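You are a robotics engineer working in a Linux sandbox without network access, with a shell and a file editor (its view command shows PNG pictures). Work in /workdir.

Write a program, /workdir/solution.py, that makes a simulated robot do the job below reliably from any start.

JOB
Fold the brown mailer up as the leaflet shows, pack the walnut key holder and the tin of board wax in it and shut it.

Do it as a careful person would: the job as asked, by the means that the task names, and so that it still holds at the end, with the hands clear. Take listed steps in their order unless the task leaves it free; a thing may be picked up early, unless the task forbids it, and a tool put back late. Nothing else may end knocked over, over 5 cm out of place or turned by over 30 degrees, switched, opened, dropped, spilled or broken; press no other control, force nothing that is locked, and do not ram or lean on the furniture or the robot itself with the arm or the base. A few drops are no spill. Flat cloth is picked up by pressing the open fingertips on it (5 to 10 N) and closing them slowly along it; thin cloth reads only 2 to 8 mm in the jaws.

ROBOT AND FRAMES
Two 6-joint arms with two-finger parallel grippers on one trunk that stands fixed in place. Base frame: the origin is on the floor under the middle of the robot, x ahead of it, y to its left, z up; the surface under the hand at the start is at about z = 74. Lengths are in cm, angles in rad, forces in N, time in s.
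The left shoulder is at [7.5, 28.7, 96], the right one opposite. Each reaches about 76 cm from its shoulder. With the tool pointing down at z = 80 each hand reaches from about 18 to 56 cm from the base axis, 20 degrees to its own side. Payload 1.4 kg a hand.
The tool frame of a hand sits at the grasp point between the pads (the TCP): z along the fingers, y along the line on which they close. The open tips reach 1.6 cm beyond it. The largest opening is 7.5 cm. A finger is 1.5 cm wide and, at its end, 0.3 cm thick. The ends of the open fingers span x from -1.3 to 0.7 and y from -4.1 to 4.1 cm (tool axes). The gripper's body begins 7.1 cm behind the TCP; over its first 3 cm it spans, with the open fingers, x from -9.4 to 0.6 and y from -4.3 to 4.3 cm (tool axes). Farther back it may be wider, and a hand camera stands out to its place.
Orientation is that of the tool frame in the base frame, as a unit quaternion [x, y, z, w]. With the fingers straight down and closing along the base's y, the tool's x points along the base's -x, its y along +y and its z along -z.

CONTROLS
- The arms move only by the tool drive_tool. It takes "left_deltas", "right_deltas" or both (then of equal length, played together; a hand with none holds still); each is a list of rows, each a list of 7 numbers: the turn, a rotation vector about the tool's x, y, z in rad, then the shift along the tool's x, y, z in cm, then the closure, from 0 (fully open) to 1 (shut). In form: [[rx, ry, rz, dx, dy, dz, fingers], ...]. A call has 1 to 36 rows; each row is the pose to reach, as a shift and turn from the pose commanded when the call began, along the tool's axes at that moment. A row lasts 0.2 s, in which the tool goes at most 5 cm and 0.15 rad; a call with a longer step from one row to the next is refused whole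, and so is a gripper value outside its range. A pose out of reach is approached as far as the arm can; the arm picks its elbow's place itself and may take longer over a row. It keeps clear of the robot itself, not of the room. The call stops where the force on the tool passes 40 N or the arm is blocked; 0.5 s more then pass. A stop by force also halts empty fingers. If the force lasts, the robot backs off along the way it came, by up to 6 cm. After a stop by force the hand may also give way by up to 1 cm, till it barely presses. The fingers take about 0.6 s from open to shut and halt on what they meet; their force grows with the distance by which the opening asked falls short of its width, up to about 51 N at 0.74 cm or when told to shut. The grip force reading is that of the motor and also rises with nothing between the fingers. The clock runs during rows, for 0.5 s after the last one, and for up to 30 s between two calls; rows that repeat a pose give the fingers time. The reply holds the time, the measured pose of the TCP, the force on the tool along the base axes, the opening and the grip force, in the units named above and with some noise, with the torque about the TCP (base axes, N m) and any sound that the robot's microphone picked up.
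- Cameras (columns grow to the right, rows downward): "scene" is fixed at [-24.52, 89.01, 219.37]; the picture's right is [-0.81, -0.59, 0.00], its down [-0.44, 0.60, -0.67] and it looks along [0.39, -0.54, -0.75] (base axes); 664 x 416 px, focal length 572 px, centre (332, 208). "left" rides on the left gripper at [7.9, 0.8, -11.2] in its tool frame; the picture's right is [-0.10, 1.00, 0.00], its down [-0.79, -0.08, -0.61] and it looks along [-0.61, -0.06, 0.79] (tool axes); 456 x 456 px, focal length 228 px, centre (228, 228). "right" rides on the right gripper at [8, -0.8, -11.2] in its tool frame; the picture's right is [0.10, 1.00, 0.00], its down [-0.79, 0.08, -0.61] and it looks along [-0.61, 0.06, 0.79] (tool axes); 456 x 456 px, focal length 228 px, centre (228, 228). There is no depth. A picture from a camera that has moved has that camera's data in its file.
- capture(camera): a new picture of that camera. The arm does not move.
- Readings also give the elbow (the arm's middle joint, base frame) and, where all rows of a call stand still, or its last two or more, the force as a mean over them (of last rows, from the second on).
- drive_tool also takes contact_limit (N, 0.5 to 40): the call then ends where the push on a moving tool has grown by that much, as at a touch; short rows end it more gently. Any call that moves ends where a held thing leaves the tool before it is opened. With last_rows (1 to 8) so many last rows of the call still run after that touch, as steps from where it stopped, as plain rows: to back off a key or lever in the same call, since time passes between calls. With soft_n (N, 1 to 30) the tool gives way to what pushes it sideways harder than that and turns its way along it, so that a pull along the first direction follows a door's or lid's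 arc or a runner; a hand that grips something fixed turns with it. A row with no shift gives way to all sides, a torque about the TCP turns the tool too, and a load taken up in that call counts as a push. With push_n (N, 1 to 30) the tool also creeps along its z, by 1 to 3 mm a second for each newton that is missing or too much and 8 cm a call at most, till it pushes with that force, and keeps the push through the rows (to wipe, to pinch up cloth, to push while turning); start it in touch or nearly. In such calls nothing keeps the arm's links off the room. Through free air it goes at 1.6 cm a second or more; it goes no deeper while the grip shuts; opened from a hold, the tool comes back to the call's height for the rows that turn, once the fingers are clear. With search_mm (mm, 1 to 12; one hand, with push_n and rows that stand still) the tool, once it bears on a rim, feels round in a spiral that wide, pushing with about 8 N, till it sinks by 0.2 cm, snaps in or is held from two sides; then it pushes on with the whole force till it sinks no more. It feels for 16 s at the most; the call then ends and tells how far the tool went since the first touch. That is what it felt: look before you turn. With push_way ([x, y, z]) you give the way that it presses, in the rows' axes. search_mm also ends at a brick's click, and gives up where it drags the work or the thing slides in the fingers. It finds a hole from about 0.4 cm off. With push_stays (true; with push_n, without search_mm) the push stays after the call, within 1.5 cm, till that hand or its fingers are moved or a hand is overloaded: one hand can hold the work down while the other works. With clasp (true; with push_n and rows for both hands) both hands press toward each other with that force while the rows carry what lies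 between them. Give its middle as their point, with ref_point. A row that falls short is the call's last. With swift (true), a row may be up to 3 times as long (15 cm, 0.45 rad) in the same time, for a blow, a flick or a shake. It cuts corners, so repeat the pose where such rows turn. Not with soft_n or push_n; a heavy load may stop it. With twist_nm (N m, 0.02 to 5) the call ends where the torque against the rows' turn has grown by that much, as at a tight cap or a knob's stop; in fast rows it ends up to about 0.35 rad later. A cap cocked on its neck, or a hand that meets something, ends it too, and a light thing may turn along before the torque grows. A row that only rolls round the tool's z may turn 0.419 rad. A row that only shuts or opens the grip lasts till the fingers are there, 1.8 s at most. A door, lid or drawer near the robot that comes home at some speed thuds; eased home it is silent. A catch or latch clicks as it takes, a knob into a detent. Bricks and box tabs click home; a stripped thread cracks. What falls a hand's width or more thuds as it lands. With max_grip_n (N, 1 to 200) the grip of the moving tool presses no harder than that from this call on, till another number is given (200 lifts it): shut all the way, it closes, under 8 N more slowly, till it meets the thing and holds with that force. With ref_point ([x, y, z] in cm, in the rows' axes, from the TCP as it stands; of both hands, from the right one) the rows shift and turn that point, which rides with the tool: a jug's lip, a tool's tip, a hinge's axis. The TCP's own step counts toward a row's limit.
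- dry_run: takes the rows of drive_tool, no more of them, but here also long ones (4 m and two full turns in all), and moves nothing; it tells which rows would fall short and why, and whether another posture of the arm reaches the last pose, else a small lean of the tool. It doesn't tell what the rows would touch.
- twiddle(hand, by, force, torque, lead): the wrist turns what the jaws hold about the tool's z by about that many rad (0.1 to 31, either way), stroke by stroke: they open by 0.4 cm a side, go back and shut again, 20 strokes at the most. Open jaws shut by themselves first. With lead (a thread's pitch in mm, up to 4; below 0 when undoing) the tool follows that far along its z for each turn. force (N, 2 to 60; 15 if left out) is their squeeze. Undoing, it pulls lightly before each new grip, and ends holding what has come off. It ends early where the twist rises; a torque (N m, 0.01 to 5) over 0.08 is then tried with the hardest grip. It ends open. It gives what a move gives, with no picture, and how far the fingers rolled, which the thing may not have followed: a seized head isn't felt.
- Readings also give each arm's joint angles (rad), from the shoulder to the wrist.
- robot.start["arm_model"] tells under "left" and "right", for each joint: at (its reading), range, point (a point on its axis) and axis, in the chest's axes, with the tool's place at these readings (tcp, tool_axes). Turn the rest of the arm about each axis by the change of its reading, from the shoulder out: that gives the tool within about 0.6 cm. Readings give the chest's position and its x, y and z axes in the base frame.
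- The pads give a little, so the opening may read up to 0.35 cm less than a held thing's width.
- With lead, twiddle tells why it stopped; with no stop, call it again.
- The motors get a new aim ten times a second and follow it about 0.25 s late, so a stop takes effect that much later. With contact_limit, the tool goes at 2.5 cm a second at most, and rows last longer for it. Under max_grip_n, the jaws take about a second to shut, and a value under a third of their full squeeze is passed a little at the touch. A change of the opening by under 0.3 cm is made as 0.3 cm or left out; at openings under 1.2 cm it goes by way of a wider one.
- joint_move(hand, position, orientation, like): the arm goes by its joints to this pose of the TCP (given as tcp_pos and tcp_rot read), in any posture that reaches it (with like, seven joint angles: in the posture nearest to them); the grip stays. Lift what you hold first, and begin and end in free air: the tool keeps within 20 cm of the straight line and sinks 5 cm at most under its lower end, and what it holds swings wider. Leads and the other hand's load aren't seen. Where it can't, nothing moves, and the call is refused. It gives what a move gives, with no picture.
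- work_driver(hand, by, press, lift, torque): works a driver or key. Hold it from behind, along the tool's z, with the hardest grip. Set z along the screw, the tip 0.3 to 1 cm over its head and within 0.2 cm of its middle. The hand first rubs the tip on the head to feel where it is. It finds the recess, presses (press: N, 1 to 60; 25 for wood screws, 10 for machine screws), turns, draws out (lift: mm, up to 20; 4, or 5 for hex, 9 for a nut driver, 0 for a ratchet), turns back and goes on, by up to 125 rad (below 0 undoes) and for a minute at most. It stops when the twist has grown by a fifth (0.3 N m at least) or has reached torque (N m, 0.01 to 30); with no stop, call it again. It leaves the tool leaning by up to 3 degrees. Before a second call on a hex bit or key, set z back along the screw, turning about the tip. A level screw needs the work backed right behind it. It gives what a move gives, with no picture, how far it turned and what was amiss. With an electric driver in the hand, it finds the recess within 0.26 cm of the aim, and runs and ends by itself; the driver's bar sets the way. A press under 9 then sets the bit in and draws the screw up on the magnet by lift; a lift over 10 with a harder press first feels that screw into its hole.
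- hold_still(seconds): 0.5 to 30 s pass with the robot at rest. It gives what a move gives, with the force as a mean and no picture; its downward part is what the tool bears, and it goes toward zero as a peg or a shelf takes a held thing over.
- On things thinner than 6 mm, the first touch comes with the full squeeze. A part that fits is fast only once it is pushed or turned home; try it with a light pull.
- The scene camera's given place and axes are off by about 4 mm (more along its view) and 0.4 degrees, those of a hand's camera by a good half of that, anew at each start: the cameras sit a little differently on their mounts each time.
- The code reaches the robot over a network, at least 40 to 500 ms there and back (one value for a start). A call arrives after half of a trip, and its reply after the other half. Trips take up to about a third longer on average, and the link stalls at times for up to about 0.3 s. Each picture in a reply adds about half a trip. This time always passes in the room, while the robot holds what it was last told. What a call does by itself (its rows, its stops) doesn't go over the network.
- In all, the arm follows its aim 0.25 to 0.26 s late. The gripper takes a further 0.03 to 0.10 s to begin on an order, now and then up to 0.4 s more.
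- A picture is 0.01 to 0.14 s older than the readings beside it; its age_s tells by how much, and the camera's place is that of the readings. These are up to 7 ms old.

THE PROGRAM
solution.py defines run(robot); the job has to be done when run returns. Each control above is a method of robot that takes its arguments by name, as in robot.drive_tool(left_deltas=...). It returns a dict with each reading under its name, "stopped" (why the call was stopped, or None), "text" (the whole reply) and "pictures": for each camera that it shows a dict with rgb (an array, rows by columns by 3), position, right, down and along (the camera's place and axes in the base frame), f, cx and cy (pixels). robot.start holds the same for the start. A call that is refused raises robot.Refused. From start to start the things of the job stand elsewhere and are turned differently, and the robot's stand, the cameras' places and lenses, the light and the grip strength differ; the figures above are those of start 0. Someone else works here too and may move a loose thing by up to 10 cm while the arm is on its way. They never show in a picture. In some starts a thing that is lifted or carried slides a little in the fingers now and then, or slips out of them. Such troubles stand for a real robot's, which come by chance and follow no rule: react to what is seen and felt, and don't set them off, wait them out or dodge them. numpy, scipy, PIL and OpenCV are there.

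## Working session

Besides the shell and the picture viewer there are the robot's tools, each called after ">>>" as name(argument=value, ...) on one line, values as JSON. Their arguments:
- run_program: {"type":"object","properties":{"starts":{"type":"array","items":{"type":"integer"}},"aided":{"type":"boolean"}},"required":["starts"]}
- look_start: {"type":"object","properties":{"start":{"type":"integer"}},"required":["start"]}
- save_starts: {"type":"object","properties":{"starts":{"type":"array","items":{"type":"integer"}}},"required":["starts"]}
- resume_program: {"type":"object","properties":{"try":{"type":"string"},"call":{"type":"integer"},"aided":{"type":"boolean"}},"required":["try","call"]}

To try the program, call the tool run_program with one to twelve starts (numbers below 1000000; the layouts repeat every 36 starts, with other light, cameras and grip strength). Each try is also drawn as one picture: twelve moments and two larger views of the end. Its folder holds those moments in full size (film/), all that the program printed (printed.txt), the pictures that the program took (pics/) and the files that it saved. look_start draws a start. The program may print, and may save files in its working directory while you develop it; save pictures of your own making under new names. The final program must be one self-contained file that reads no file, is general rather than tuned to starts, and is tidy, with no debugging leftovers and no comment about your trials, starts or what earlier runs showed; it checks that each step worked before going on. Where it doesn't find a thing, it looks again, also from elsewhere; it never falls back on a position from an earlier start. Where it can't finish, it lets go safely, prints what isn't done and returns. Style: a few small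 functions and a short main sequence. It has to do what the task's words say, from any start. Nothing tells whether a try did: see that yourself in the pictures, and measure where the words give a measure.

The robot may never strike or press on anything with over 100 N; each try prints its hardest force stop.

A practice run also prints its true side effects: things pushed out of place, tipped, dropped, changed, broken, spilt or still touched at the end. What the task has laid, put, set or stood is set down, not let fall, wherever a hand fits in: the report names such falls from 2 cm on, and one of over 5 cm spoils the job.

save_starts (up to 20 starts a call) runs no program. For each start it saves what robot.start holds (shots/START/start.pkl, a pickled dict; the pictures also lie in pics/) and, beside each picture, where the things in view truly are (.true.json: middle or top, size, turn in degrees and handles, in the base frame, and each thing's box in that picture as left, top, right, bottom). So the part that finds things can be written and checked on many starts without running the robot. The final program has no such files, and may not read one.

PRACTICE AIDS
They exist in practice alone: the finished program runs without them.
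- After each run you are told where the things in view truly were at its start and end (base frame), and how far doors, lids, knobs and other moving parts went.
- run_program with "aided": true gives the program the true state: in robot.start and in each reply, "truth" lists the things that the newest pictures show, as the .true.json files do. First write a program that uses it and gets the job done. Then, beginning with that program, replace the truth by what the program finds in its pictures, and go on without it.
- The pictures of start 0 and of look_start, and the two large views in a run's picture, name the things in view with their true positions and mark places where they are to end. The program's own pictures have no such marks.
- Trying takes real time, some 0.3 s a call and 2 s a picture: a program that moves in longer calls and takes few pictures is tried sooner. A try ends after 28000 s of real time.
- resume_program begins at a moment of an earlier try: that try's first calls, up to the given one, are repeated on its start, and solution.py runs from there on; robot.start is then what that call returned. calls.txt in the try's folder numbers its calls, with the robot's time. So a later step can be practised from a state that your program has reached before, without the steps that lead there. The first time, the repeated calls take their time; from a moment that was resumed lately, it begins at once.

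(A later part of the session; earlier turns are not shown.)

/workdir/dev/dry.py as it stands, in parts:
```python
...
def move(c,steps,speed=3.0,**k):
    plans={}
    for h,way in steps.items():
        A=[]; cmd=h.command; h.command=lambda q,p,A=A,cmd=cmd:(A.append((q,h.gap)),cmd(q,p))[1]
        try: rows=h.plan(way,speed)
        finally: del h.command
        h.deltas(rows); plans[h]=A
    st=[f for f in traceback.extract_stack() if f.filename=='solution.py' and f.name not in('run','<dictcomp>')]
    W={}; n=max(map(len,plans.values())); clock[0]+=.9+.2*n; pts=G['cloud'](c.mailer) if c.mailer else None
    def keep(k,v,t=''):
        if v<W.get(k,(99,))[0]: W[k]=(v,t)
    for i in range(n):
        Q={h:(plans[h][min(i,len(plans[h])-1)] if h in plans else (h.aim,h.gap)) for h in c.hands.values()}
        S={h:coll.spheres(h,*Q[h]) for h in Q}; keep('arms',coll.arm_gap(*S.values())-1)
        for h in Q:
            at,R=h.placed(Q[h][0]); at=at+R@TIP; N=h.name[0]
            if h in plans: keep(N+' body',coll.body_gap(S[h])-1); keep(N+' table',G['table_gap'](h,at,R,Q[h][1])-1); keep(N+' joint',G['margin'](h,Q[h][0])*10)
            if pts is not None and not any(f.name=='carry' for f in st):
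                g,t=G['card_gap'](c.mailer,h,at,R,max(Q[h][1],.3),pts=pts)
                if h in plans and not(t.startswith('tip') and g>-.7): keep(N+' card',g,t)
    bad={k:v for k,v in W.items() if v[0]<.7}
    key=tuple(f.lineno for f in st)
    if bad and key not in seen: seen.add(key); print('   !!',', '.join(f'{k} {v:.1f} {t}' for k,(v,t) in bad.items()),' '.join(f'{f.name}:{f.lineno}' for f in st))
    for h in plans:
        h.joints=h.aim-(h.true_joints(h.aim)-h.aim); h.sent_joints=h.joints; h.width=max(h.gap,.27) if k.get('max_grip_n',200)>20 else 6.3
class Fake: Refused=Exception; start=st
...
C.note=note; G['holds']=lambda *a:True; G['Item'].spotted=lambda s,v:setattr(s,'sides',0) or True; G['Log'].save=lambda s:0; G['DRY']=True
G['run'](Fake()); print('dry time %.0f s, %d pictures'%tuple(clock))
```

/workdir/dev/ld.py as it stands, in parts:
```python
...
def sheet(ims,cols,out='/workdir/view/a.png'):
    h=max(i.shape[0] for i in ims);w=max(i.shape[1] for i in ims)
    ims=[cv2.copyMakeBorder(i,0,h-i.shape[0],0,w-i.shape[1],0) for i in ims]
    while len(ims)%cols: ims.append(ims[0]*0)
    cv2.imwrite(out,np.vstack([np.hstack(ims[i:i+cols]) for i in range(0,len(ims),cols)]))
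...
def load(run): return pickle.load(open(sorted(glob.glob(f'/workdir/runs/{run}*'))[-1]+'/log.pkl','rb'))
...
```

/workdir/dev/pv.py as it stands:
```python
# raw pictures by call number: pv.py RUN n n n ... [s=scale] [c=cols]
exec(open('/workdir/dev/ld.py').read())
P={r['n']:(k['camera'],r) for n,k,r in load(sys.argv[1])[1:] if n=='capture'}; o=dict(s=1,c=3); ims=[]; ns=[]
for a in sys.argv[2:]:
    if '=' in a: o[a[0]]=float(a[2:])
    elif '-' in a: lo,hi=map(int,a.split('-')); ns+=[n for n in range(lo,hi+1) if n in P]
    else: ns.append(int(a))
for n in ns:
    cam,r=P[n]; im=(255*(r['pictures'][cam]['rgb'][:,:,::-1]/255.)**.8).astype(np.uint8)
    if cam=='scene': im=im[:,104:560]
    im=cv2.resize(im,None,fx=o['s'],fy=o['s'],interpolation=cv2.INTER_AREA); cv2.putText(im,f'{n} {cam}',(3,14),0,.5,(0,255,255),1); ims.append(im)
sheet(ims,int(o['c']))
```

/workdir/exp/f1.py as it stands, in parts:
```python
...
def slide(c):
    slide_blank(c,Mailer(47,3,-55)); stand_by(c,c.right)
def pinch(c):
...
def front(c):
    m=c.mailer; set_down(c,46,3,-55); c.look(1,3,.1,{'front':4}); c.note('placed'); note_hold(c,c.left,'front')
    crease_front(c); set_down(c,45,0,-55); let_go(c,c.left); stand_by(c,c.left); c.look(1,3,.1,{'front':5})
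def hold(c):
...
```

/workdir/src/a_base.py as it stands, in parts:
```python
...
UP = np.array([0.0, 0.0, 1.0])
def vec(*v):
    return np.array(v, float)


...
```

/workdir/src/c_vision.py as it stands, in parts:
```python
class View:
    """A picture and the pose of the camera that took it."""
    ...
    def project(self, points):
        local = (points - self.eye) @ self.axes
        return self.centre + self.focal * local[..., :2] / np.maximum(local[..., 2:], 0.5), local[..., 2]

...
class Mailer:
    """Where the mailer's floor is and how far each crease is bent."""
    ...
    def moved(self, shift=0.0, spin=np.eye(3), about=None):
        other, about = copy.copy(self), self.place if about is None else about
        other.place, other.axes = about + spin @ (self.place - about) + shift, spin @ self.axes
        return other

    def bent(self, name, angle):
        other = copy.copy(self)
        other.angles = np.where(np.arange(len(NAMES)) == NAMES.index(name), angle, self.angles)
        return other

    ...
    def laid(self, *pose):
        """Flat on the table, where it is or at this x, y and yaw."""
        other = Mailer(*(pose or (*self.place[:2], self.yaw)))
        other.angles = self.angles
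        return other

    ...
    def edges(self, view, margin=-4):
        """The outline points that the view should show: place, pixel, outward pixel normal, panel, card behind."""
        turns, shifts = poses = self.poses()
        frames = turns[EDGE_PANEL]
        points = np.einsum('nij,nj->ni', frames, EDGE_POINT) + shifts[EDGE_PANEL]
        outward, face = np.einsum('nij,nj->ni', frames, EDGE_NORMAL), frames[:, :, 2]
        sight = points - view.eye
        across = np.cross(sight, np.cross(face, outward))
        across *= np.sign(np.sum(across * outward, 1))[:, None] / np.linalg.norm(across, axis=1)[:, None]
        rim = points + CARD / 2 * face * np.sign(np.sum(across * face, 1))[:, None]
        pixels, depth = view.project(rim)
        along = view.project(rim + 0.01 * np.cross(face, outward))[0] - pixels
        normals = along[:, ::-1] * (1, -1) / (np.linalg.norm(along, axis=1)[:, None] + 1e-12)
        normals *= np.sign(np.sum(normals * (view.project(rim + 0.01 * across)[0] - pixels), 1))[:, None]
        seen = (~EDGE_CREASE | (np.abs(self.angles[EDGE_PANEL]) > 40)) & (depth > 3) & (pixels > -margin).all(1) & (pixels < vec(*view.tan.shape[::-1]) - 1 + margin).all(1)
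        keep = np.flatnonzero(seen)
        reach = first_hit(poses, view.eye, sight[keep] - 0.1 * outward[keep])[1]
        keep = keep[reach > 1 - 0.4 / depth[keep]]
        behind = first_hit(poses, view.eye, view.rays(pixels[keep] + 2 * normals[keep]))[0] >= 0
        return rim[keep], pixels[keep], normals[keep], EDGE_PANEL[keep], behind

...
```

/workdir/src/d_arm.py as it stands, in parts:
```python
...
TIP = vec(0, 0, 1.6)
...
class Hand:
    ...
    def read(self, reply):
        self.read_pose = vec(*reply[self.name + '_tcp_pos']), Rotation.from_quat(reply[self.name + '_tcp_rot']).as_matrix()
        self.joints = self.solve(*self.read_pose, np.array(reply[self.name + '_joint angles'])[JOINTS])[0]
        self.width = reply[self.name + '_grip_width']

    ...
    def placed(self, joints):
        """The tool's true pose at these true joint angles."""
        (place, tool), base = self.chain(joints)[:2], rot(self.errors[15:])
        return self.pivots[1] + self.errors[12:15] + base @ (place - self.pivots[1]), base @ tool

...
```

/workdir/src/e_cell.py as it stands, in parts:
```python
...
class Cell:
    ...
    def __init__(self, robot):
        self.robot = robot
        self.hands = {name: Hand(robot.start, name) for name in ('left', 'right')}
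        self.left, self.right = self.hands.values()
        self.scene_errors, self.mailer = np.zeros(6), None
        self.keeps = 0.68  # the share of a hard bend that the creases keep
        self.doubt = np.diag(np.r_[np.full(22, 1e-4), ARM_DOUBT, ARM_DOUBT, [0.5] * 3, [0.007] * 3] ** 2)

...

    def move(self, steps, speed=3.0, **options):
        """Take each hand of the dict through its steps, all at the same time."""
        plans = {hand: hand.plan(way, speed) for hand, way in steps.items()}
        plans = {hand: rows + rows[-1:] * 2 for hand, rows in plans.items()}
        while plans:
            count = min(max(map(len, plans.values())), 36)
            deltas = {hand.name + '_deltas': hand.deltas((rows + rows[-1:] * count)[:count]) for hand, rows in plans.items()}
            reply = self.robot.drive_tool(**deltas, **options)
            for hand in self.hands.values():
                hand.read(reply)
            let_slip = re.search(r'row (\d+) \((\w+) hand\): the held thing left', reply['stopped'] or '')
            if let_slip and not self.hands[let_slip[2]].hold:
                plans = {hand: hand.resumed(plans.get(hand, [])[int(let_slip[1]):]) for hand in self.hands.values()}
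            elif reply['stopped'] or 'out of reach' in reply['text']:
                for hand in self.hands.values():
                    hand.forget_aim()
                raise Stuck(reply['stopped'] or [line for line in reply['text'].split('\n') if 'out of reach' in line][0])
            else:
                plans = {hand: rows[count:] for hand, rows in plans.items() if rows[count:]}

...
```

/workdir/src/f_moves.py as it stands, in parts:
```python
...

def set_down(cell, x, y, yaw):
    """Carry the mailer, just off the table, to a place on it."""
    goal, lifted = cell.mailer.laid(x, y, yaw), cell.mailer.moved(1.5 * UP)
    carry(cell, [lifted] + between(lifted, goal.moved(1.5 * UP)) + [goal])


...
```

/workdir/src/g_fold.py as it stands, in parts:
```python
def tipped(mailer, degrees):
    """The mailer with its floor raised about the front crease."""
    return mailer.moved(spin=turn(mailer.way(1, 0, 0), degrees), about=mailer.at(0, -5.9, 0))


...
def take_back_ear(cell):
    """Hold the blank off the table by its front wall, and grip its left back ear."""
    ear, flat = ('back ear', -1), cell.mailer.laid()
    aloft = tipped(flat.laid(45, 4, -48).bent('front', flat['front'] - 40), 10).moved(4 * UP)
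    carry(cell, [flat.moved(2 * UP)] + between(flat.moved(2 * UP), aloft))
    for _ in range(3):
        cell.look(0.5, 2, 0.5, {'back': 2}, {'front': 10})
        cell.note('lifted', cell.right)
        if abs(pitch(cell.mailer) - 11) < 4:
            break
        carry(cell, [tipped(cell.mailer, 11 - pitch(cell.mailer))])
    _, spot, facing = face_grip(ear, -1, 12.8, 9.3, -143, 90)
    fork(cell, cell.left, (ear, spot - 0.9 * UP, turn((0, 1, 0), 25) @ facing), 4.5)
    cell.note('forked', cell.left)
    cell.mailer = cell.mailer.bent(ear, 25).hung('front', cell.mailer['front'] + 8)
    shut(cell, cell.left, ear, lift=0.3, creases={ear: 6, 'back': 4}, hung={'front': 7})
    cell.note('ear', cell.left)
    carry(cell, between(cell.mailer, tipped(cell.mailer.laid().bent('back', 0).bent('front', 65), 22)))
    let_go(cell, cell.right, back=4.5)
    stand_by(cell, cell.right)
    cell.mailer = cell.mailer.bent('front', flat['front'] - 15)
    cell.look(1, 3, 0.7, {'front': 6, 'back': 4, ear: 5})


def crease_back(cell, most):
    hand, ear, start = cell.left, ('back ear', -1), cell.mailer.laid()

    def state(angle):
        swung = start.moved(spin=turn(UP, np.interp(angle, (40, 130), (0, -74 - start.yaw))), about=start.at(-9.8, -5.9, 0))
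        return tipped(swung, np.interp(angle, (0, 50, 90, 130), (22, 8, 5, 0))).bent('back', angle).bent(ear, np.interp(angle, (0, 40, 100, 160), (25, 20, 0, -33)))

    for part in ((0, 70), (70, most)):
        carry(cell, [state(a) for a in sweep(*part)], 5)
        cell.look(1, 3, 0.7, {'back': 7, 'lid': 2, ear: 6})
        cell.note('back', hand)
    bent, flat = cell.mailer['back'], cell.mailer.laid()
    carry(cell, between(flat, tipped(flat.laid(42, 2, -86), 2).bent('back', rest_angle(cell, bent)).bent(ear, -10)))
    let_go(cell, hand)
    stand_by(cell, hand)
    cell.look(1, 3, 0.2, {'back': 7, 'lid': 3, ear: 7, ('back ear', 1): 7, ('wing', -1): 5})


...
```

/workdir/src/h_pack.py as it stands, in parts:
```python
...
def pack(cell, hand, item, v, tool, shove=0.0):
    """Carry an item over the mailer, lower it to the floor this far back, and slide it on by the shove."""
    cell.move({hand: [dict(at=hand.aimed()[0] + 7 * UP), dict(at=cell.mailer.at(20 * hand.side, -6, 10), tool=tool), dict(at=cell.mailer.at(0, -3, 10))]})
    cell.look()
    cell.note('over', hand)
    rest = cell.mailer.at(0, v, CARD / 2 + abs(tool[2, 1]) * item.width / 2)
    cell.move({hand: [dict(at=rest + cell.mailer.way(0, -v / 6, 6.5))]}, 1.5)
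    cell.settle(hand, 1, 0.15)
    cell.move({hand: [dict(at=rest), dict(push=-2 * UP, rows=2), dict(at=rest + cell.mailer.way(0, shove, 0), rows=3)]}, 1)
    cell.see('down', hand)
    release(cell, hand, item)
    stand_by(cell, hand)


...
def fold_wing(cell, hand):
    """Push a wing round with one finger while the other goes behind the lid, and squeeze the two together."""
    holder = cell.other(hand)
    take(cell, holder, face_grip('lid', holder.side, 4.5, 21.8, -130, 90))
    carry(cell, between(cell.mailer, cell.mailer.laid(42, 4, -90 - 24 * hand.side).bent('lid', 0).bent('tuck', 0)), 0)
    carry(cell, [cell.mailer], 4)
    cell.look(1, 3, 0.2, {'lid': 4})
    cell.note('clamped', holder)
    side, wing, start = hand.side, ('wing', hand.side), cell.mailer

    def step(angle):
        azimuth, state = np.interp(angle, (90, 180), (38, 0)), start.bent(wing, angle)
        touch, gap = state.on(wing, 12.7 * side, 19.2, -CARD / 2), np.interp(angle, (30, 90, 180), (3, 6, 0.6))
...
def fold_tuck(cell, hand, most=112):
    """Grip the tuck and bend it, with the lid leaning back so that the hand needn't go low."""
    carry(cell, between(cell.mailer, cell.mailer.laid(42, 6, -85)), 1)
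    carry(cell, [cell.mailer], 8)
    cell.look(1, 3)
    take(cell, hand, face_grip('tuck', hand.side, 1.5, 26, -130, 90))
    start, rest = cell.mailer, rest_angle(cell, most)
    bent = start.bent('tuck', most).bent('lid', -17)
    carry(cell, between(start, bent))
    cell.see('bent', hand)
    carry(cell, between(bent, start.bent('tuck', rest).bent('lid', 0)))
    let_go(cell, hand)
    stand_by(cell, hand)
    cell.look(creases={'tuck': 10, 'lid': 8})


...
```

>>> resume_program(try="062_start9", call=380, aided=true)

```text
start 9: the program ran to its end; ended at 731 s after 28 calls; force stops 0; side effects: none; picture: runs/064_start9/film.png
truly, at the start (base frame, cm): brown mailer middle [44.8, 1.3, 74.1], turned -76.0 degrees; walnut key holder middle [42.8, 35.0, 74.9], turned 156.0 degrees; brown mailer inside top [45.2, 1.4, 74.3], turned -76.0 degrees; tin of board wax middle [42.3, -29.7, 74.9], turned 151.0 degrees; brown mailer left front ear middle [33.3, 10.9, 74.1], turned to -0.0 degrees (shut 90.0, open 0.0); brown mailer right front ear middle [39.1, -12.6, 74.1], turned to -0.0 degrees (shut 90.0, open 0.0); brown mailer left outer wall middle [41.7, 13.9, 74.1], turned to -0.0 degrees (shut 90.0, open 0.0); brown mailer left wall top middle [40.9, 17.3, 74.1], turned to 0.0 degrees (shut 90.0, open 0.0); brown mailer left inner wall middle [40.1, 20.6, 74.1], turned to 0.0 degrees (shut 90.0, open 0.0); brown mailer front wall middle [36.1, -0.9, 74.1], turned to 0.0 degrees (shut 90.0, open 0.0); brown mailer right outer wall middle [48.0, -11.3, 74.1], turned to -0.0 degrees (shut 90.0, open 0.0); brown mailer right wall top middle [48.8, -14.7, 74.1], turned to 0.0 degrees (shut 90.0, open 0.0); brown mailer left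 back ear middle [50.6, 15.2, 74.1], turned to 0.0 degrees (shut 90.0, open 0.0); brown mailer right inner wall middle [49.6, -18.1, 74.1], turned to 0.0 degrees (shut 90.0, open 0.0); brown mailer back wall middle [53.6, 3.5, 74.1], turned to -0.0 degrees (shut 90.0, open 0.0); brown mailer right back ear middle [56.4, -8.3, 74.1], turned to 0.0 degrees (shut 90.0, open 0.0)
truly, at the end (base frame, cm): brown mailer right wall top middle [40.8, -3.5, 80.4], turned to 93.1 degrees (shut 90.0, open 0.0); brown mailer left wall top middle [43.9, 15.3, 80.4], turned to 93.2 degrees (shut 90.0, open 0.0); brown mailer right outer wall middle [40.8, -3.8, 77.3], turned to 89.6 degrees (shut 90.0, open 0.0); brown mailer right lid wing middle [41.1, -2.5, 77.9], turned to 95.6 degrees (shut 90.0, open 0.0); brown mailer right inner wall middle [40.9, -3.1, 77.3], turned to 86.3 degrees (shut 90.0, open 0.0); brown mailer left outer wall middle [44.0, 15.6, 77.3], turned to 89.6 degrees (shut 90.0, open 0.0); brown mailer left lid wing middle [43.8, 14.2, 77.9], turned to 96.0 degrees (shut 90.0, open 0.0); brown mailer left inner wall middle [43.9, 14.9, 77.3], turned to 86.2 degrees (shut 90.0, open 0.0); brown mailer lid middle [42.4, 5.9, 80.2], turned to 91.3 degrees (shut 90.0, open 0.0); brown mailer front wall middle [36.5, 6.9, 77.3], turned to 89.2 degrees (shut 90.0, open 0.0); brown mailer back wall middle [48.1, 4.9, 77.3], turned to 91.0 degrees (shut 90.0, open 0.0)
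truly, parts that move: brown mailer left front ear turns from 90 (shut) to 0 (open) degrees: -0 at the start, -0 to 89.5 on the way, 89.5 at the end; brown mailer right front ear turns from 90 (shut) to 0 (open) degrees: -0 at the start, -0 to -0 on the way, -0 at the end; brown mailer left outer wall turns from 90 (shut) to 0 (open) degrees: -0 at the start, -0 to 89.6 on the way, 89.6 at the end; brown mailer left wall top turns from 90 (shut) to 0 (open) degrees: 0 at the start, 0 to 93.2 on the way, 93.2 at the end; brown mailer left inner wall turns from 90 (shut) to 0 (open) degrees: 0 at the start, 0 to 86.2 on the way, 86.2 at the end; brown mailer front wall turns from 90 (shut) to 0 (open) degrees: 0 at the start, 0 to 90.4 on the way, 89.2 at the end; brown mailer right outer wall turns from 90 (shut) to 0 (open) degrees: -0 at the start, -0 to 89.6 on the way, 89.6 at the end; brown mailer right wall top turns from 90 (shut) to 0 (open) degrees: 0 at the start, 0 to 93.1 on the way, 93.1 at the end
[383] lowered: [42.2  5.3  0.2] -87 t1 true [42.7  5.1  0.1] -87 t0 q[258  22] front=91/90 back=90/91 lid=45/45 tuck=59/64 Rfe=78/90 Rbe=87/90 Ro=90/90 Rt=97/93 Ri=84/86 Rw=95/96 Lfe=78/90 Lbe=84/90 Lo=90/90 Lt=91/93 Li=89/86 Lw=97/96 | tip [-1.  -0.8 13.6] F [ 1.  1. -3.] w 7.51
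[388] pinched: [42.5  5.5  0.2] -93 t1 true [42.9  5.3  0.1] -94 t0 q[197   9] front=91/90 back=90/91 lid=57/55 tuck=98/105 Rfe=78/90 Rbe=87/90 Ro=90/90 Rt=97/93 Ri=84/86 Rw=95/96 Lfe=78/90 Lbe=84/90 Lo=90/90 Lt=91/93 Li=89/86 Lw=97/96 | tip [-1.  -3.3 10.8] F [ 2.  7. -4.] w 3.47
[391] in front=90 back=91 lid=68 tuck=114 Lfe=90 Lbe=90 Lo=90 Lt=93 Li=86 Lw=96 w 3.47 tip [-1.2 -3.   8.4] F [-0.  2.  2.] [43.5, 5.5, 74.1] -98.0
[395] held: [42.1  5.9  0.3] -99 t1 true [42.7  5.6  0.1] -99 t0 q[276  38] front=91/89 back=90/91 lid=73/71 tuck=100/103 Rfe=78/90 Rbe=87/90 Ro=90/90 Rt=96/93 Ri=84/86 Rw=95/96 Lfe=79/90 Lbe=84/90 Lo=90/90 Lt=91/93 Li=89/86 Lw=97/96 | tip [-0.3 -4.1  7.8] F [ 1.  0. -4.] w 4.79
[398] shut front=89 back=91 lid=86 tuck=93 Lfe=90 Lbe=90 Lo=90 Lt=93 Li=86 Lw=96 w 5.2 tip [-0.8 -5.1  6. ] F [ 1.  2. -7.] [42.5, 5.8, 74.1] -99.0
[400] pressed front=89 back=91 lid=91 tuck=88 Lfe=90 Lbe=90 Lo=90 Lt=93 Li=86 Lw=96 w 5.2 tip [-1.  -5.6  5.3] F [ 1.  1. -7.] [42.4, 5.9, 74.1] -99.0
[402] pressed front=89 back=91 lid=91 tuck=88 Lfe=90 Lbe=90 Lo=90 Lt=93 Li=86 Lw=96 w 5.24 tip [-1.  -5.6  5.3] F [  0.   0. -11.] [42.4, 5.9, 74.1] -99.0
[404] pressed front=89 back=91 lid=91 tuck=88 Lfe=90 Lbe=90 Lo=90 Lt=93 Li=86 Lw=96 w 5.24 tip [-1.  -5.5  5.3] F [ -0.  -0. -16.] [42.4, 5.9, 74.1] -99.0
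[408] == lid: [42.   6.2  0.2] -99 t0 true [42.4  5.9  0.1] -99 t0 q[434   7] front=91/89 back=90/91 lid=92/91 tuck=90/88 Rfe=77/90 Rbe=87/90 Ro=90/90 Rt=97/93 Ri=83/86 Rw=95/96 Lfe=79/90 Lbe=83/90 Lo=90/90 Lt=91/93 Li=89/86 Lw=97/96
```

```bash
cd /workdir; python3 dev/pv.py 064 402-408 s=0.8 c=4; cp -r src src_bak_064
```

```text
(no output)
```

View /workdir/view/a.png

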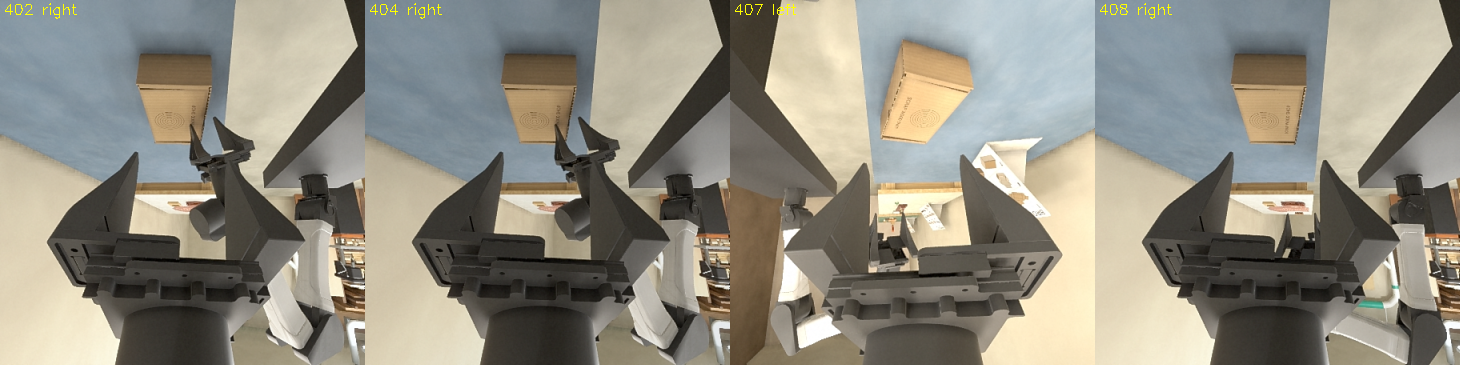

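```bash
cd /workdir; ls dev exp view; python3 - <<'E'
import json,glob
for s in range(36):
    T={t['name']:t for f in glob.glob(f'shots/{s}/pics/*.true.json') for t in json.load(open(f))['things']}
    g=lambda n:(f"{T[n]['centre'][0]:.0f},{T[n]['centre'][1]:.0f},{T[n]['yaw']:.0f}" if n in T else '-')
    print(s,g('brown mailer'),'| k',g('walnut key holder'),'| t',g('tin of board wax'),[n for n in T if 'mailer' not in n and n not in('walnut key holder','tin of board wax')] or '')
E
```

```text
dev:
an1.py
an2.py
an3.py
cfit.pkl
cfit.py
cfit2.py
coll.npy
coll.py
d.sh
dbg.py
dry.py
fv.py
geo.py
griprect.py
hull.py
it1.py
it2.py
it3.py
kin.py
ld.py
leaf.py
lg.py
lib0.py
lib1.py
m_013.pkl
m_025_start27.pkl
m_025_start4.pkl
mont.py
mp.py
opt.py
pr.sh
pv.py
rect.py
rmap.py
rp.py
rs.py
s1.py
s2.py
s3.py
s4.py
s5.py
s6.py
s7.py
s8.py
summ.py
t1.pkl
t1.py
t10.py
t2.py
t3.py
t4.py
t5.py
t6.py
t7.py
t8.py
t9.py
top.py
tr.py
trk.py

exp:
e1.py
e2.py
e3.py
e4.py
e5.py
e6.py
e7.py
e8.py
f1.py
f2.py
f3.py

view:
a.png
m0.png
m1.png
m2.png
0 41,-4,-121 | k 45,35,28 | t 49,-35,97 
1 41,0,-66 | k 58,36,-121 | t 60,-17,169 
2 41,1,-40 | k 28,40,-21 | t 39,-28,-61 
3 43,10,-34 | k 40,40,6 | t 55,-18,-110 
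4 40,12,-84 | k 53,38,-33 | t 27,-23,-139 
5 40,20,-85 | k 22,41,-7 | t 35,-21,111 
6 34,23,-55 | k 36,58,-48 | t 34,-7,121 
7 41,-2,-100 | k 31,38,-26 | t 42,-32,149 
8 32,-5,-80 | k 34,44,-9 | t 52,-41,-35 
9 45,1,-76 | k 43,35,156 | t 42,-30,151 
10 47,-4,47 | k 47,33,-123 | t 46,-29,-32 
11 36,3,-121 | k 44,40,14 | t 38,-21,88 
12 48,14,-132 | k 36,39,177 | t 42,-16,70 
13 31,-7,-114 | k 31,25,128 | t 27,-45,119 
14 36,5,-177 | k 30,26,51 | t 52,-24,-59 
15 35,1,-89 | k 31,39,-78 | t 41,-32,20 
16 33,2,-147 | k 34,36,116 | t 30,-30,-123 
17 39,-6,-56 | k 28,39,-165 | t 31,-29,140 
18 43,18,-138 | k 43,41,60 | t 43,-20,-75 
19 47,12,-161 | k 34,49,-27 | t 37,-20,-120 
20 39,7,-25 | k 55,45,35 | t 42,-17,-170 
21 45,4,102 | k 41,31,-176 | t 48,-32,-64 
22 40,1,-126 | k 27,23,60 | t 43,-28,169 
23 32,-2,-109 | k 33,28,-130 | t 46,-28,36 
24 44,2,-168 | k 42,30,-112 | t 40,-44,-102 
25 48,8,13 | k 45,53,-152 | t 54,-15,139 
26 47,16,-121 | k 59,51,-27 | t 55,-20,97 
27 37,7,0 | k 40,44,96 | t 39,-26,128 
28 41,14,-55 | k 54,43,155 | t 54,-18,10 
29 40,-4,158 | k 25,31,-58 | t 28,-39,-57 
30 32,-1,-48 | k 30,27,-12 | t 31,-28,162 
31 38,-8,-47 | k 26,30,-52 | t 38,-35,91 
32 49,22,165 | k 46,44,172 | t 28,-7,-108 
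33 36,11,-107 | k 46,49,167 | t 24,-29,170 
34 47,6,-175 | k 50,28,-142 | t 31,-37,-121 
35 48,3,-160 | k 39,29,-158 | t 33,-32,-44 
```

```bash
cd /workdir; cat dev/top.py; cat dev/ld.py; head -c 1500 dev/t9.py; cat shots/1/pics/000_scene.json
```

```text
exec(open('/workdir/dev/ld.py').read())
import json
ims=[]
for s in range(36):
    st=pickle.load(open(f'shots/{s}/start.pkl','rb')); v=View(st['pictures']['scene'])
    X,Y=np.meshgrid(np.arange(100,10,-.5),np.arange(75,-70,-.5),indexing='ij')
    im=cv2.remap(st['pictures']['scene']['rgb'][:,:,::-1].copy(),v.project(np.stack([X,Y,X*0+74],-1))[0].astype(np.float32),None,cv2.INTER_LINEAR)
    for x in (30,50,70):
        for y in (-40,-20,0,20,40): cv2.circle(im,(int((75-y)*2),int((100-x)*2)),1,(0,0,255),-1)
    cv2.putText(im,str(s),(3,14),0,.5,(0,255,255),1); ims.append(im)
sheet(ims,6)
import glob,pickle,sys,time
for f in sorted(glob.glob('/workdir/src/[a-y]_*.py')): exec(compile(open(f).read(),f,'exec'))
np.set_printoptions(precision=2,suppress=True,linewidth=200)
def draw(m,view,sc=1):
    im=cv2.resize(view.rgb[:,:,::-1].clip(0,255).astype(np.uint8),None,fx=sc,fy=sc,interpolation=cv2.INTER_CUBIC)
    _,px,n,pan,beh=m.edges(view)
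    for p,b in zip(px,beh): cv2.circle(im,tuple(np.int32((p+.5)*sc*16-8)),12,(0,255,0) if b else (0,0,255),-1,cv2.LINE_AA,4)
    return im
def sheet(ims,cols,out='/workdir/view/a.png'):
    h=max(i.shape[0] for i in ims);w=max(i.shape[1] for i in ims)
    ims=[cv2.copyMakeBorder(i,0,h-i.shape[0],0,w-i.shape[1],0) for i in ims]
    while len(ims)%cols: ims.append(ims[0]*0)
    cv2.imwrite(out,np.vstack([np.hstack(ims[i:i+cols]) for i in range(0,len(ims),cols)]))
exec(open('/workdir/dev/dbg.py').read())
def load(run): return pickle.load(open(sorted(glob.glob(f'/workdir/runs/{run}*'))[-1]+'/log.pkl','rb'))
class Replay:
    """feeds the logged readings and commands into a Cell; yields at captures"""
    def __init__(s,L): s.L=L; s.start=L[0][2]; s.Refused=Exception; s.cur=None; s.T={t['name']:t for t in s.start.get('truth',[])}
    def capture(s,camera): return s.cur
    def walk(s,c):
        for i,(n,k,r) in enumerate(s.L[1:],1):
            if n=='drive_tool':
                for h,hd in c.hands.items():
                    if h+'_deltas' in k:
                        p,R=hd.sent; q=hd.sent_joints
                        for row in np.array(k[h+'_deltas']): P=(p+R@row[3:6],R@rot(row[:3])); q=hd.solve(*P,q)[0]
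                        hd.sent=P; hd.sent_joints=q
                    hd.read(r)
            if n=='capture':
                s.cur=r
                for t in r.get('truth',[]): s.T[t['name']]=t
                yield i,k['camera']
exec(open('/workdir/dev/ld.py').read())
def apex(light,guess):
    corner=np.int32(guess)-(12,10)
    patch=cv2.resize(light[corner[1]:corner[1]+28,corner[0]:corner[0]+25],None,fx=4,fy=4,interpolation=cv2.INTER_CUBIC)
    patch=np.exp(patch); finger=np.percentile(patch[-24:],20); back=np.median(patch[:40])
    rows,cols=np.nonzero(patch<(finger+back)/2)
    top=rows<rows.min()+12
    return corner+(vec(cols[top].mean(),rows.min())-1.5)/4, back/finger
A=[];B=[];M=[]
for s in range(36):
    st=pickle.load(open(f'/workdir/shots/{s}/start.pkl','rb'))
    for hn in('left','right'):
        h=Hand(st,hn); v=View(st['pictures'][hn]); row=[]
        for sg in (1,-1):
            q=h.mount[1].T@(vec(.6,sg*3.9,1.6)-h.mount[0]); px=227.5+228*q[:2]/q[2]; a,k=apex(v.light,px); row+=[*(a-px)] if k>1.4 and np.abs(a-px).max()<8 else [np.nan]*2
        (A if hn=='left' else B).append(row); M.append(np.r_[h.mount[0],np.degrees(rotvec(h.mount[1]))])
for X in (A,B): X=np.array(X); print(np.nanmedian(X,0),np.nanmean(X,0),np.nanstd(X,0),np.isnan(X).sum(0), 'diff',np.nanmean(X[:,:2]-X[:,2:],0),np.nanstd(X[:,:2]-X[:,2:],0))
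M=np.array(M); print(M[0::2].mean(0),M[0::2].std(0),M[1::2].mean(0),M[1::2].std(0))
X=np.array(A); k=~np.isnan(X).any(1); print(np.corrcoef(np.c_[X[k],M[0::2][k]].T)[:4,4:])
{"position": [33.75, -72.55, 165.89], "right": [0.955, -0.2966, 0.0], "down": [-0.2244, -0.7224, -0.6541], "along": [0.194, 0.6247, -0.7564], "f": 442.6, "cx": 332.0, "cy": 208.0, "age_s": 0.094}
```

```bash
cd /workdir; python3 dev/top.py; python3 - <<'E'
import json
for s in range(36):
    j=json.load(open(f'/workdir/shots/{s}/pics/000_scene.json')); print(s,[round(x) for x in j['position']],round(j['f']),end=' | ')
E
```

```text
0 [-25, 89, 219] 572 | 1 [34, -73, 166] 443 | 2 [19, -6, 186] 487 | 3 [-32, -77, 227] 572 | 4 [0, -1, 188] 530 | 5 [10, -111, 169] 572 | 6 [9, 24, 185] 552 | 7 [-31, -170, 234] 572 | 8 [11, -91, 148] 562 | 9 [-45, 73, 217] 572 | 10 [-46, 53, 172] 572 | 11 [-3, 25, 216] 572 | 12 [20, 67, 160] 409 | 13 [4, -84, 156] 546 | 14 [-36, -146, 179] 572 | 15 [1, -78, 145] 556 | 16 [9, -86, 159] 568 | 17 [-29, -54, 147] 478 | 18 [40, -75, 156] 492 | 19 [17, -52, 173] 572 | 20 [29, -82, 163] 431 | 21 [17, -25, 192] 467 | 22 [-16, -76, 197] 572 | 23 [7, -96, 145] 572 | 24 [7, -130, 219] 572 | 25 [-98, 117, 233] 572 | 26 [8, 65, 166] 370 | 27 [9, -74, 143] 564 | 28 [26, -62, 167] 464 | 29 [6, -97, 141] 555 | 30 [-37, -80, 223] 572 | 31 [11, 76, 144] 499 | 32 [12, 65, 174] 453 | 33 [-89, -72, 192] 572 | 34 [32, -86, 167] 432 | 35 [-1, 87, 169] 572 | 
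```

View /workdir/view/a.png

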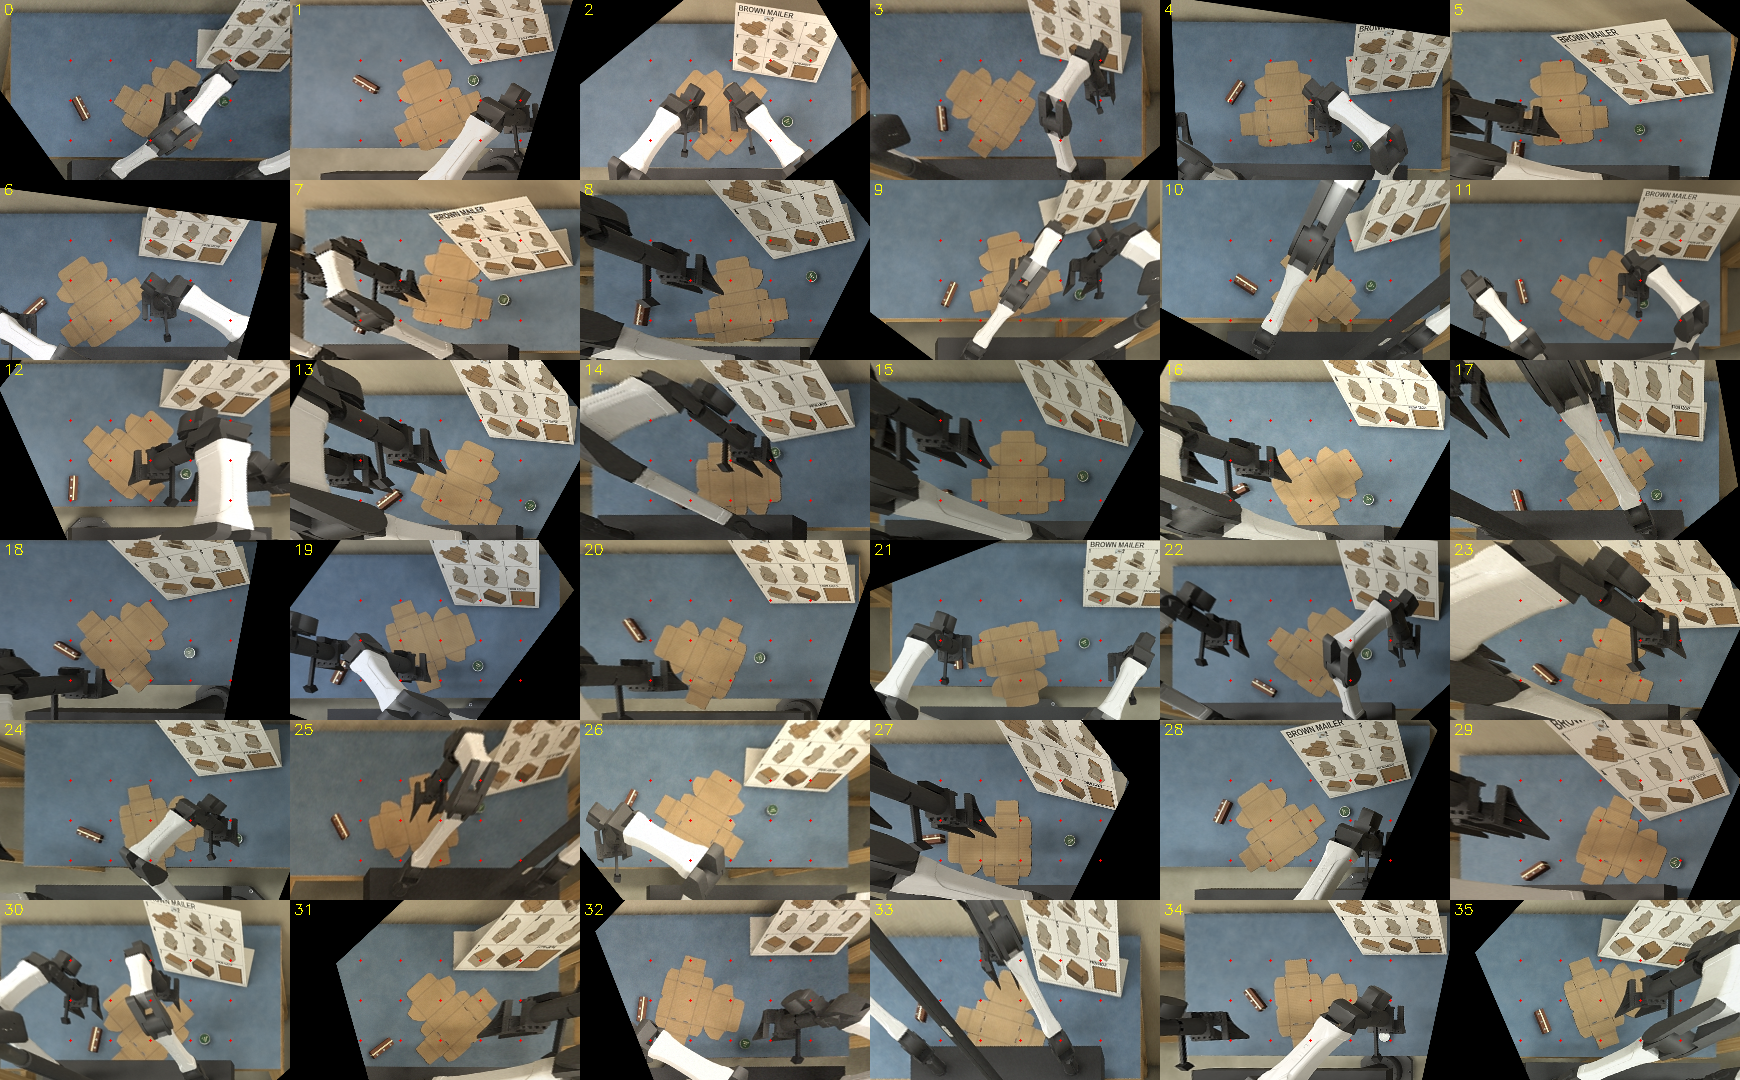

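```bash
cd /workdir; cat > dev/top2.py <<'E'
exec(open('/workdir/dev/ld.py').read())
ims=[]
for s in range(36):
    st=pickle.load(open(f'shots/{s}/start.pkl','rb')); v=View(st['pictures']['scene'])
    X,Y=np.meshgrid(np.arange(85,40,-1/3),np.arange(20,-60,-1/3),indexing='ij')
    im=cv2.remap(st['pictures']['scene']['rgb'][:,:,::-1].copy(),v.project(np.stack([X,Y,X*0+74],-1))[0].astype(np.float32),None,cv2.INTER_LINEAR)
    for x in (50,60,70):
        for y in (-40,-30,-20,-10,0,10): cv2.circle(im,(int((20-y)*3),int((85-x)*3)),2 if (x,y)==(60,0) else 1,(0,0,255),-1)
    cv2.putText(im,str(s),(3,14),0,.5,(0,255,255),1); ims.append(im)
sheet(ims,6)
E
python3 dev/top2.py
```

```text
(no output)
```

View /workdir/view/a.png

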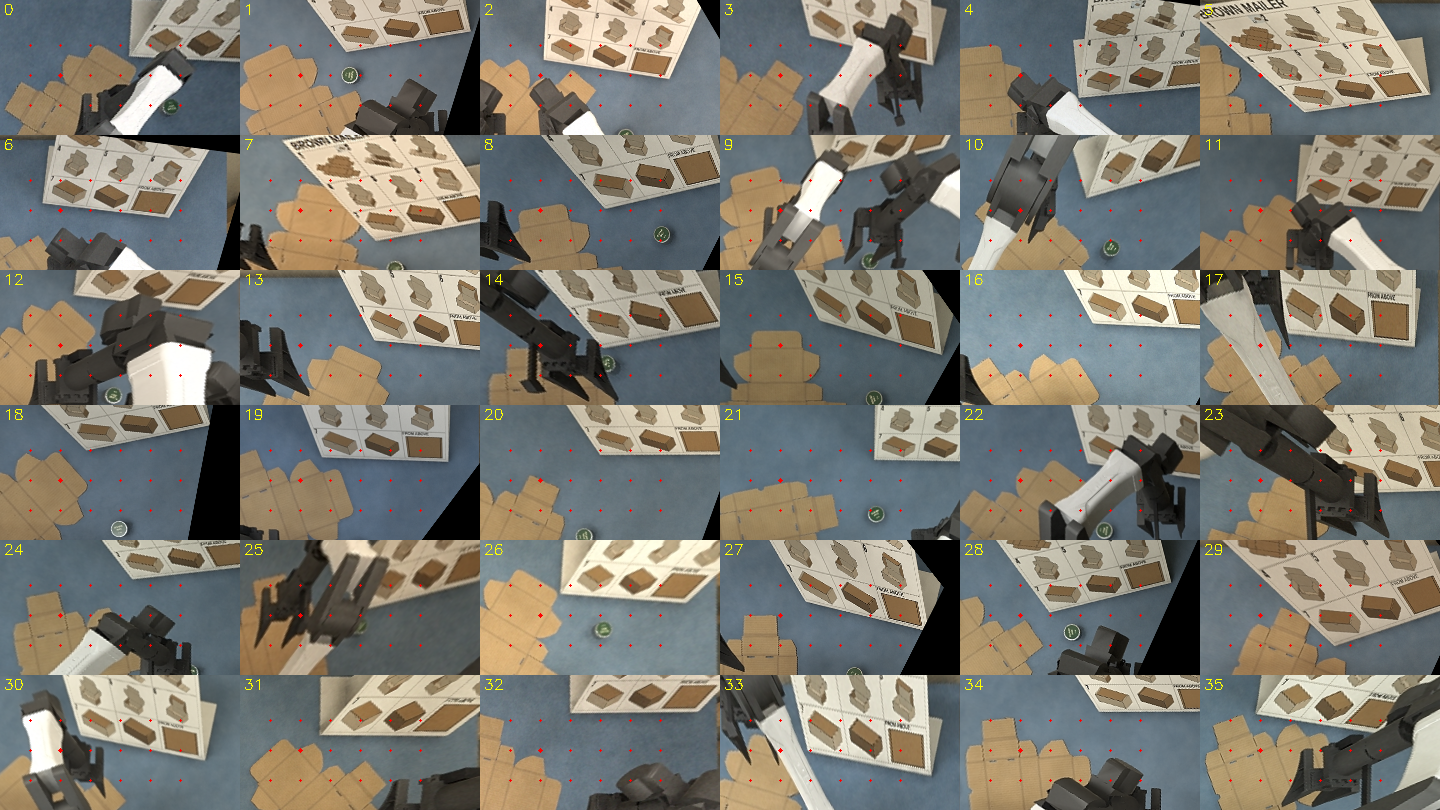

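```bash
cd /workdir; python3 - <<'E'
def sub(f,*pairs):
    s=open(f).read()
    for a,b in zip(pairs[::2],pairs[1::2]):
        assert s.count(a)==1,(f,a,s.count(a)); s=s.replace(a,b)
    open(f,'w').write(s)
open('dev/sub.py','w').write('''def sub(f,*pairs):
    f=f if '/' in f else __import__('glob').glob('/workdir/src/'+f+'*')[0]; s=open(f).read()
    for a,b in zip(pairs[::2],pairs[1::2]):
        assert s.count(a)==1,(f,a,s.count(a)); s=s.replace(a,b)
    open(f,'w').write(s)
''')
sub('src/e_cell.py',"        self.keeps = 0.68","        self.bench = vec(42, 2)  # where the mailer is worked on\n        self.keeps = 0.68",
"    def move(self, steps,",'''    def benched(self, yaw, x=0.0, y=0.0):
        """The mailer, laid at the working place or this far from it."""
        return self.mailer.laid(*self.bench + (x, y), yaw)

    def move(self, steps,''')
sub('src/f_moves.py','''def set_down(cell, x, y, yaw):
    """Carry the mailer, just off the table, to a place on it."""
    goal, lifted = cell.mailer.laid(x, y, yaw), cell.mailer.moved(1.5 * UP)
''','''def set_down(cell, goal):
    """Carry the mailer, just off the table, to a place on it."""
    lifted = cell.mailer.moved(1.5 * UP)
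''')
sub('src/g_fold.py',"tipped(flat.laid(45, 4, -48).bent(","tipped(cell.benched(-48, 3, 2).bent(","tipped(flat.laid(42, 2, -86), 2)","tipped(cell.benched(-86), 2)")
sub('src/h_pack.py',"cell.mailer.laid(42, 4, -90 - 24 * hand.side)","cell.benched(-90 - 24 * hand.side)","cell.mailer.laid(42, 6, -85)","cell.benched(-85)")
sub('exp/f1.py',"Mailer(47,3,-55)","c.benched(-55,4)","set_down(c,46,3,-55)","set_down(c,c.benched(-55,4))","set_down(c,45,0,-55)","set_down(c,c.benched(-55,3,-2))")
E
cat > dev/env.py <<'E'
# envelope + warnings of the chain at a bench: env.py x y
import sys,re
bx,by=map(float,sys.argv[1:3]); sys.argv=['',9]
src=open('/workdir/dev/dry.py').read()
head,tail=src.split("G['run'](Fake())")
head=head.replace("            if h in plans: keep(N+' body'","            if h in plans: rec(c,h,at,R,Q[h][1],S[h])\n            if h in plans: keep(N+' body'")
REC={}; cur=['']
def rec(c,h,at,R,gap,S):
    V=np.array([(x,s*(t+gap/2),z) for x,t,z in G['_F'][0]+G['_F'][1] for s in(1,-1)]+G['_B'][0]+G['_B'][1]+[(8.7+a,b,-12.2+d) for a in(-2.2,2.2) for b in(-3,3) for d in(-2.2,2.2)])
    P=(V-TIP)@R.T+at; W=S[0][-5:]; r=S[1][-5:,None]
    REC.setdefault(cur[0],[]).append(np.vstack([P,W+r*(1,0,0),W+r*(0,-1,0),W+r*(.7,-.7,0),G['cloud'](c.mailer)[-len(G['EDGE_POINT'])::4]]))
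exec(head)
def begin(c): c.bench=np.array([bx,by]); c.mailer=G['Mailer'](bx+4,by,-55); G['stand_by'](c,c.left,c.right)
def packing(c): G['let_go'](c,c.left); G['stand_by'](c,c.left)
S=G['STEPS']; S[:]=[begin]+[packing if s.__name__=='packing' else s for s in S[2:]]
for i,s in enumerate(S):
    def w(c,s=s): cur[0]=s.__name__; s(c)
    w.__name__=s.__name__; S[i]=w
G['run'](Fake())
pickle.dump({k:np.vstack(v) for k,v in REC.items()},open(f'/tmp/env_{bx:.0f}_{by:.0f}.pkl','wb'))
E
./mk.sh exp/f1.py; time (for y in 2 14; do python3 dev/env.py 42 $y > /tmp/e_$y.txt & done; wait); for y in 2 14; do echo "--- $y"; grep '!!\|STUCK' /tmp/e_$y.txt | grep -v '^   !! . card[^,]*$' | cut -c1-150; done
```

```text
--- 2
   !! arms -0.2  scoop:1383 unpin:956
   !! arms 0.2  stand_front:1047 push_over:892
   !! arms 0.2  stand_front:1047 push_over:894
   !! r table -0.3 , r card 0.1 fing:Rw swap3:1395 hold_back_ear:1065 take:813 fork:808
   !! r table -0.3 , r card -0.5 fing:Rfe swap3:1395 hold_back_ear:1065 take:814 shut:790
   !! r table 0.5  swap3:1395 carry:819
   !! l table 0.5 , l card 0.7 fing:Li raise_l:1396 raise_side:1095
   !! r table 0.5 , r card 0.7 fing:Ri raise_r:1400 raise_side:1095
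--- 14
   !! arms -0.2  scoop:1383 unpin:956
   !! arms 0.2  stand_front:1047 push_over:892
   !! arms 0.2  stand_front:1047 push_over:894
   !! r table -0.3 , r card 0.1 fing:Rw swap3:1395 hold_back_ear:1065 take:813 fork:808
   !! r table -0.3 , r card -0.5 fing:Rfe swap3:1395 hold_back_ear:1065 take:814 shut:790
   !! r table 0.5  swap3:1395 carry:819
   !! l table 0.5 , l card 0.7 fing:Li raise_l:1396 raise_side:1095
   !! r table 0.5 , r card 0.7 fing:Ri raise_r:1400 raise_side:1095
STUCK the right hand does not reach [48.2 10.7 90. ] [ 0.64  1.13  0.46  1.17  0.95 -1.02] ['w:17', 'wing_l:1408', 'fold_wing:1204', 'carry:819', 'mov
real	0m12.582s
user	0m20.229s
sys	0m0.313s
```

```bash
cd /workdir; python3 - <<'E'
exec(open('dev/sub.py').read())
sub('dev/env.py',"G['run'](Fake())\npickle","""H=G['Hand']; _r=H.reach; bad=set()
def reach(h,p,t,q):
    q,ok=_r(h,p,t,q)
    if sys._getframe(1).f_code.co_name=='plan':
        lean=np.degrees(np.linalg.norm(G['rotvec'](h.placed(q)[1]@t.T)))
        if not ok or lean>6:
            k=cur[0]+':'+h.name[0]; LE[k]=max(LE.get(k,0),lean)
        return q,True
    return q,ok
H.reach=reach; LE={}
G['run'](Fake()); print('LEAN',' '.join(f'{k} {v:.0f}' for k,v in LE.items()))
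pickle""")
E
cat > dev/grid.sh <<'E'
#!/bin/bash
cd /workdir; for b in "$@"; do echo $b; done | xargs -P2 -I{} sh -c 'python3 dev/env.py $(echo {} | tr , " ") > /tmp/e_{}.txt'
for b in "$@"; do echo "--- $b $(grep LEAN /tmp/e_$b.txt) | $(grep '!!' /tmp/e_$b.txt | python3 -c "
import sys,re
W={}
for l in sys.stdin:
    st=re.search(r' (\w+):\d+',l)[1]
    for k,v in re.findall(r'(arms|. body) (-?[\d.]+)',l): W[st+':'+k]=min(W.get(st+':'+k,9),float(v))
print(', '.join(f'{k} {v}' for k,v in W.items() if v<-.25))")"; grep STUCK /tmp/e_$b.txt | cut -c1-160; done
E
chmod +x dev/grid.sh; dev/grid.sh 42,2 42,8 42,14 42,20 42,26 39,2 39,8 39,14 39,20 39,26 36,8 36,14 36,20 45,2 45,14
```

```text
--- 42,2 LEAN wing_r:l 11 wing_l:r 9 tuck:l 10 | 
--- 42,8 LEAN wing_r:l 12 wing_l:r 5 wing_l:l 11 tuck:l 13 | 
--- 42,14 LEAN wing_r:l 13 wing_l:r 4 | 
STUCK the left hand does not reach [46.1 35.5 93.7] ['w:17', 'wing_l:1408', 'fold_wing:1218', 'approach:863', 'swing:773']
--- 42,20 LEAN scoop:r 7 take_back_ear:l 12 back:l 14 ears_l:l 9 wing_r:l 14 wing_l:r 6 | scoop:arms -0.3
STUCK the left hand does not reach [46.1 41.5 93.7] ['w:17', 'wing_l:1408', 'fold_wing:1218', 'approach:863', 'swing:773']
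--- 42,26 LEAN  | 
STUCK the right hand does not reach [46.4 17.4 83.7] ['w:17', 'scoop:1383', 'scoop_front:972', 'pin:950', 'swing:773']
--- 39,2 LEAN wing_r:l 8 wing_l:r 7 tuck:l 12 | raise_l:l body -0.9
--- 39,8 LEAN wing_r:l 10 wing_l:l 10 wing_l:r 7 tuck:l 14 | back:l body -0.4, raise_l:l body -0.9
--- 39,14 LEAN back:l 7 wing_r:l 13 wing_l:r 2 | back:l body -0.3, raise_l:l body -0.9
STUCK the left hand does not reach [43.1 35.5 93.7] ['w:17', 'wing_l:1408', 'fold_wing:1218', 'approach:863', 'swing:773']
--- 39,20 LEAN take_back_ear:l 11 back:l 14 ears_l:l 7 wing_r:l 15 wing_l:r 3 | back:l body -0.7, raise_l:l body -0.9
STUCK the left hand does not reach [43.1 41.5 93.7] ['w:17', 'wing_l:1408', 'fold_wing:1218', 'approach:863', 'swing:773']
--- 39,26 LEAN scoop:r 2 | scoop:arms -2.0
STUCK the left hand does not reach [39.8 49.1 85.5] ['w:17', 'take_back_ear:1015', 'fork:806', 'swing:773']
--- 36,8 LEAN wing_r:l 8 wing_l:l 9 tuck:l 16 | scoop:l body -0.9, back:l body -1.2, stand_front:r body -2.3, ears_l:l body -0.5, raise_l:l body -3.9, swap4:r body -0.3
--- 36,14 LEAN back:l 7 wing_r:l 11 | scoop:l body -0.9, stand_front:r body -2.3, ears_l:l body -0.5, raise_l:l body -3.9, swap4:r body -0.3
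STUCK the left hand does not reach [40.1 35.5 93.7] ['w:17', 'wing_l:1408', 'fold_wing:1218', 'approach:863', 'swing:773']
--- 36,20 LEAN take_back_ear:l 9 back:l 16 wing_r:l 13 wing_l:r 3 | scoop:l body -0.9, stand_front:r body -2.3, ears_l:l body -1.0, raise_l:l body -3.9, swap4:r body -0.3
STUCK the left hand does not reach [40.1 41.5 93.7] ['w:17', 'wing_l:1408', 'fold_wing:1218', 'approach:863', 'swing:773']
--- 45,2 LEAN wing_r:l 9 wing_l:l 8 wing_l:r 7 tuck:l 8 | 
--- 45,14 LEAN take_back_ear:l 6 wing_r:l 12 wing_l:r 5 | 
STUCK the left hand does not reach [49.1 35.5 93.7] ['w:17', 'wing_l:1408', 'fold_wing:1218', 'approach:863', 'swing:773']
```

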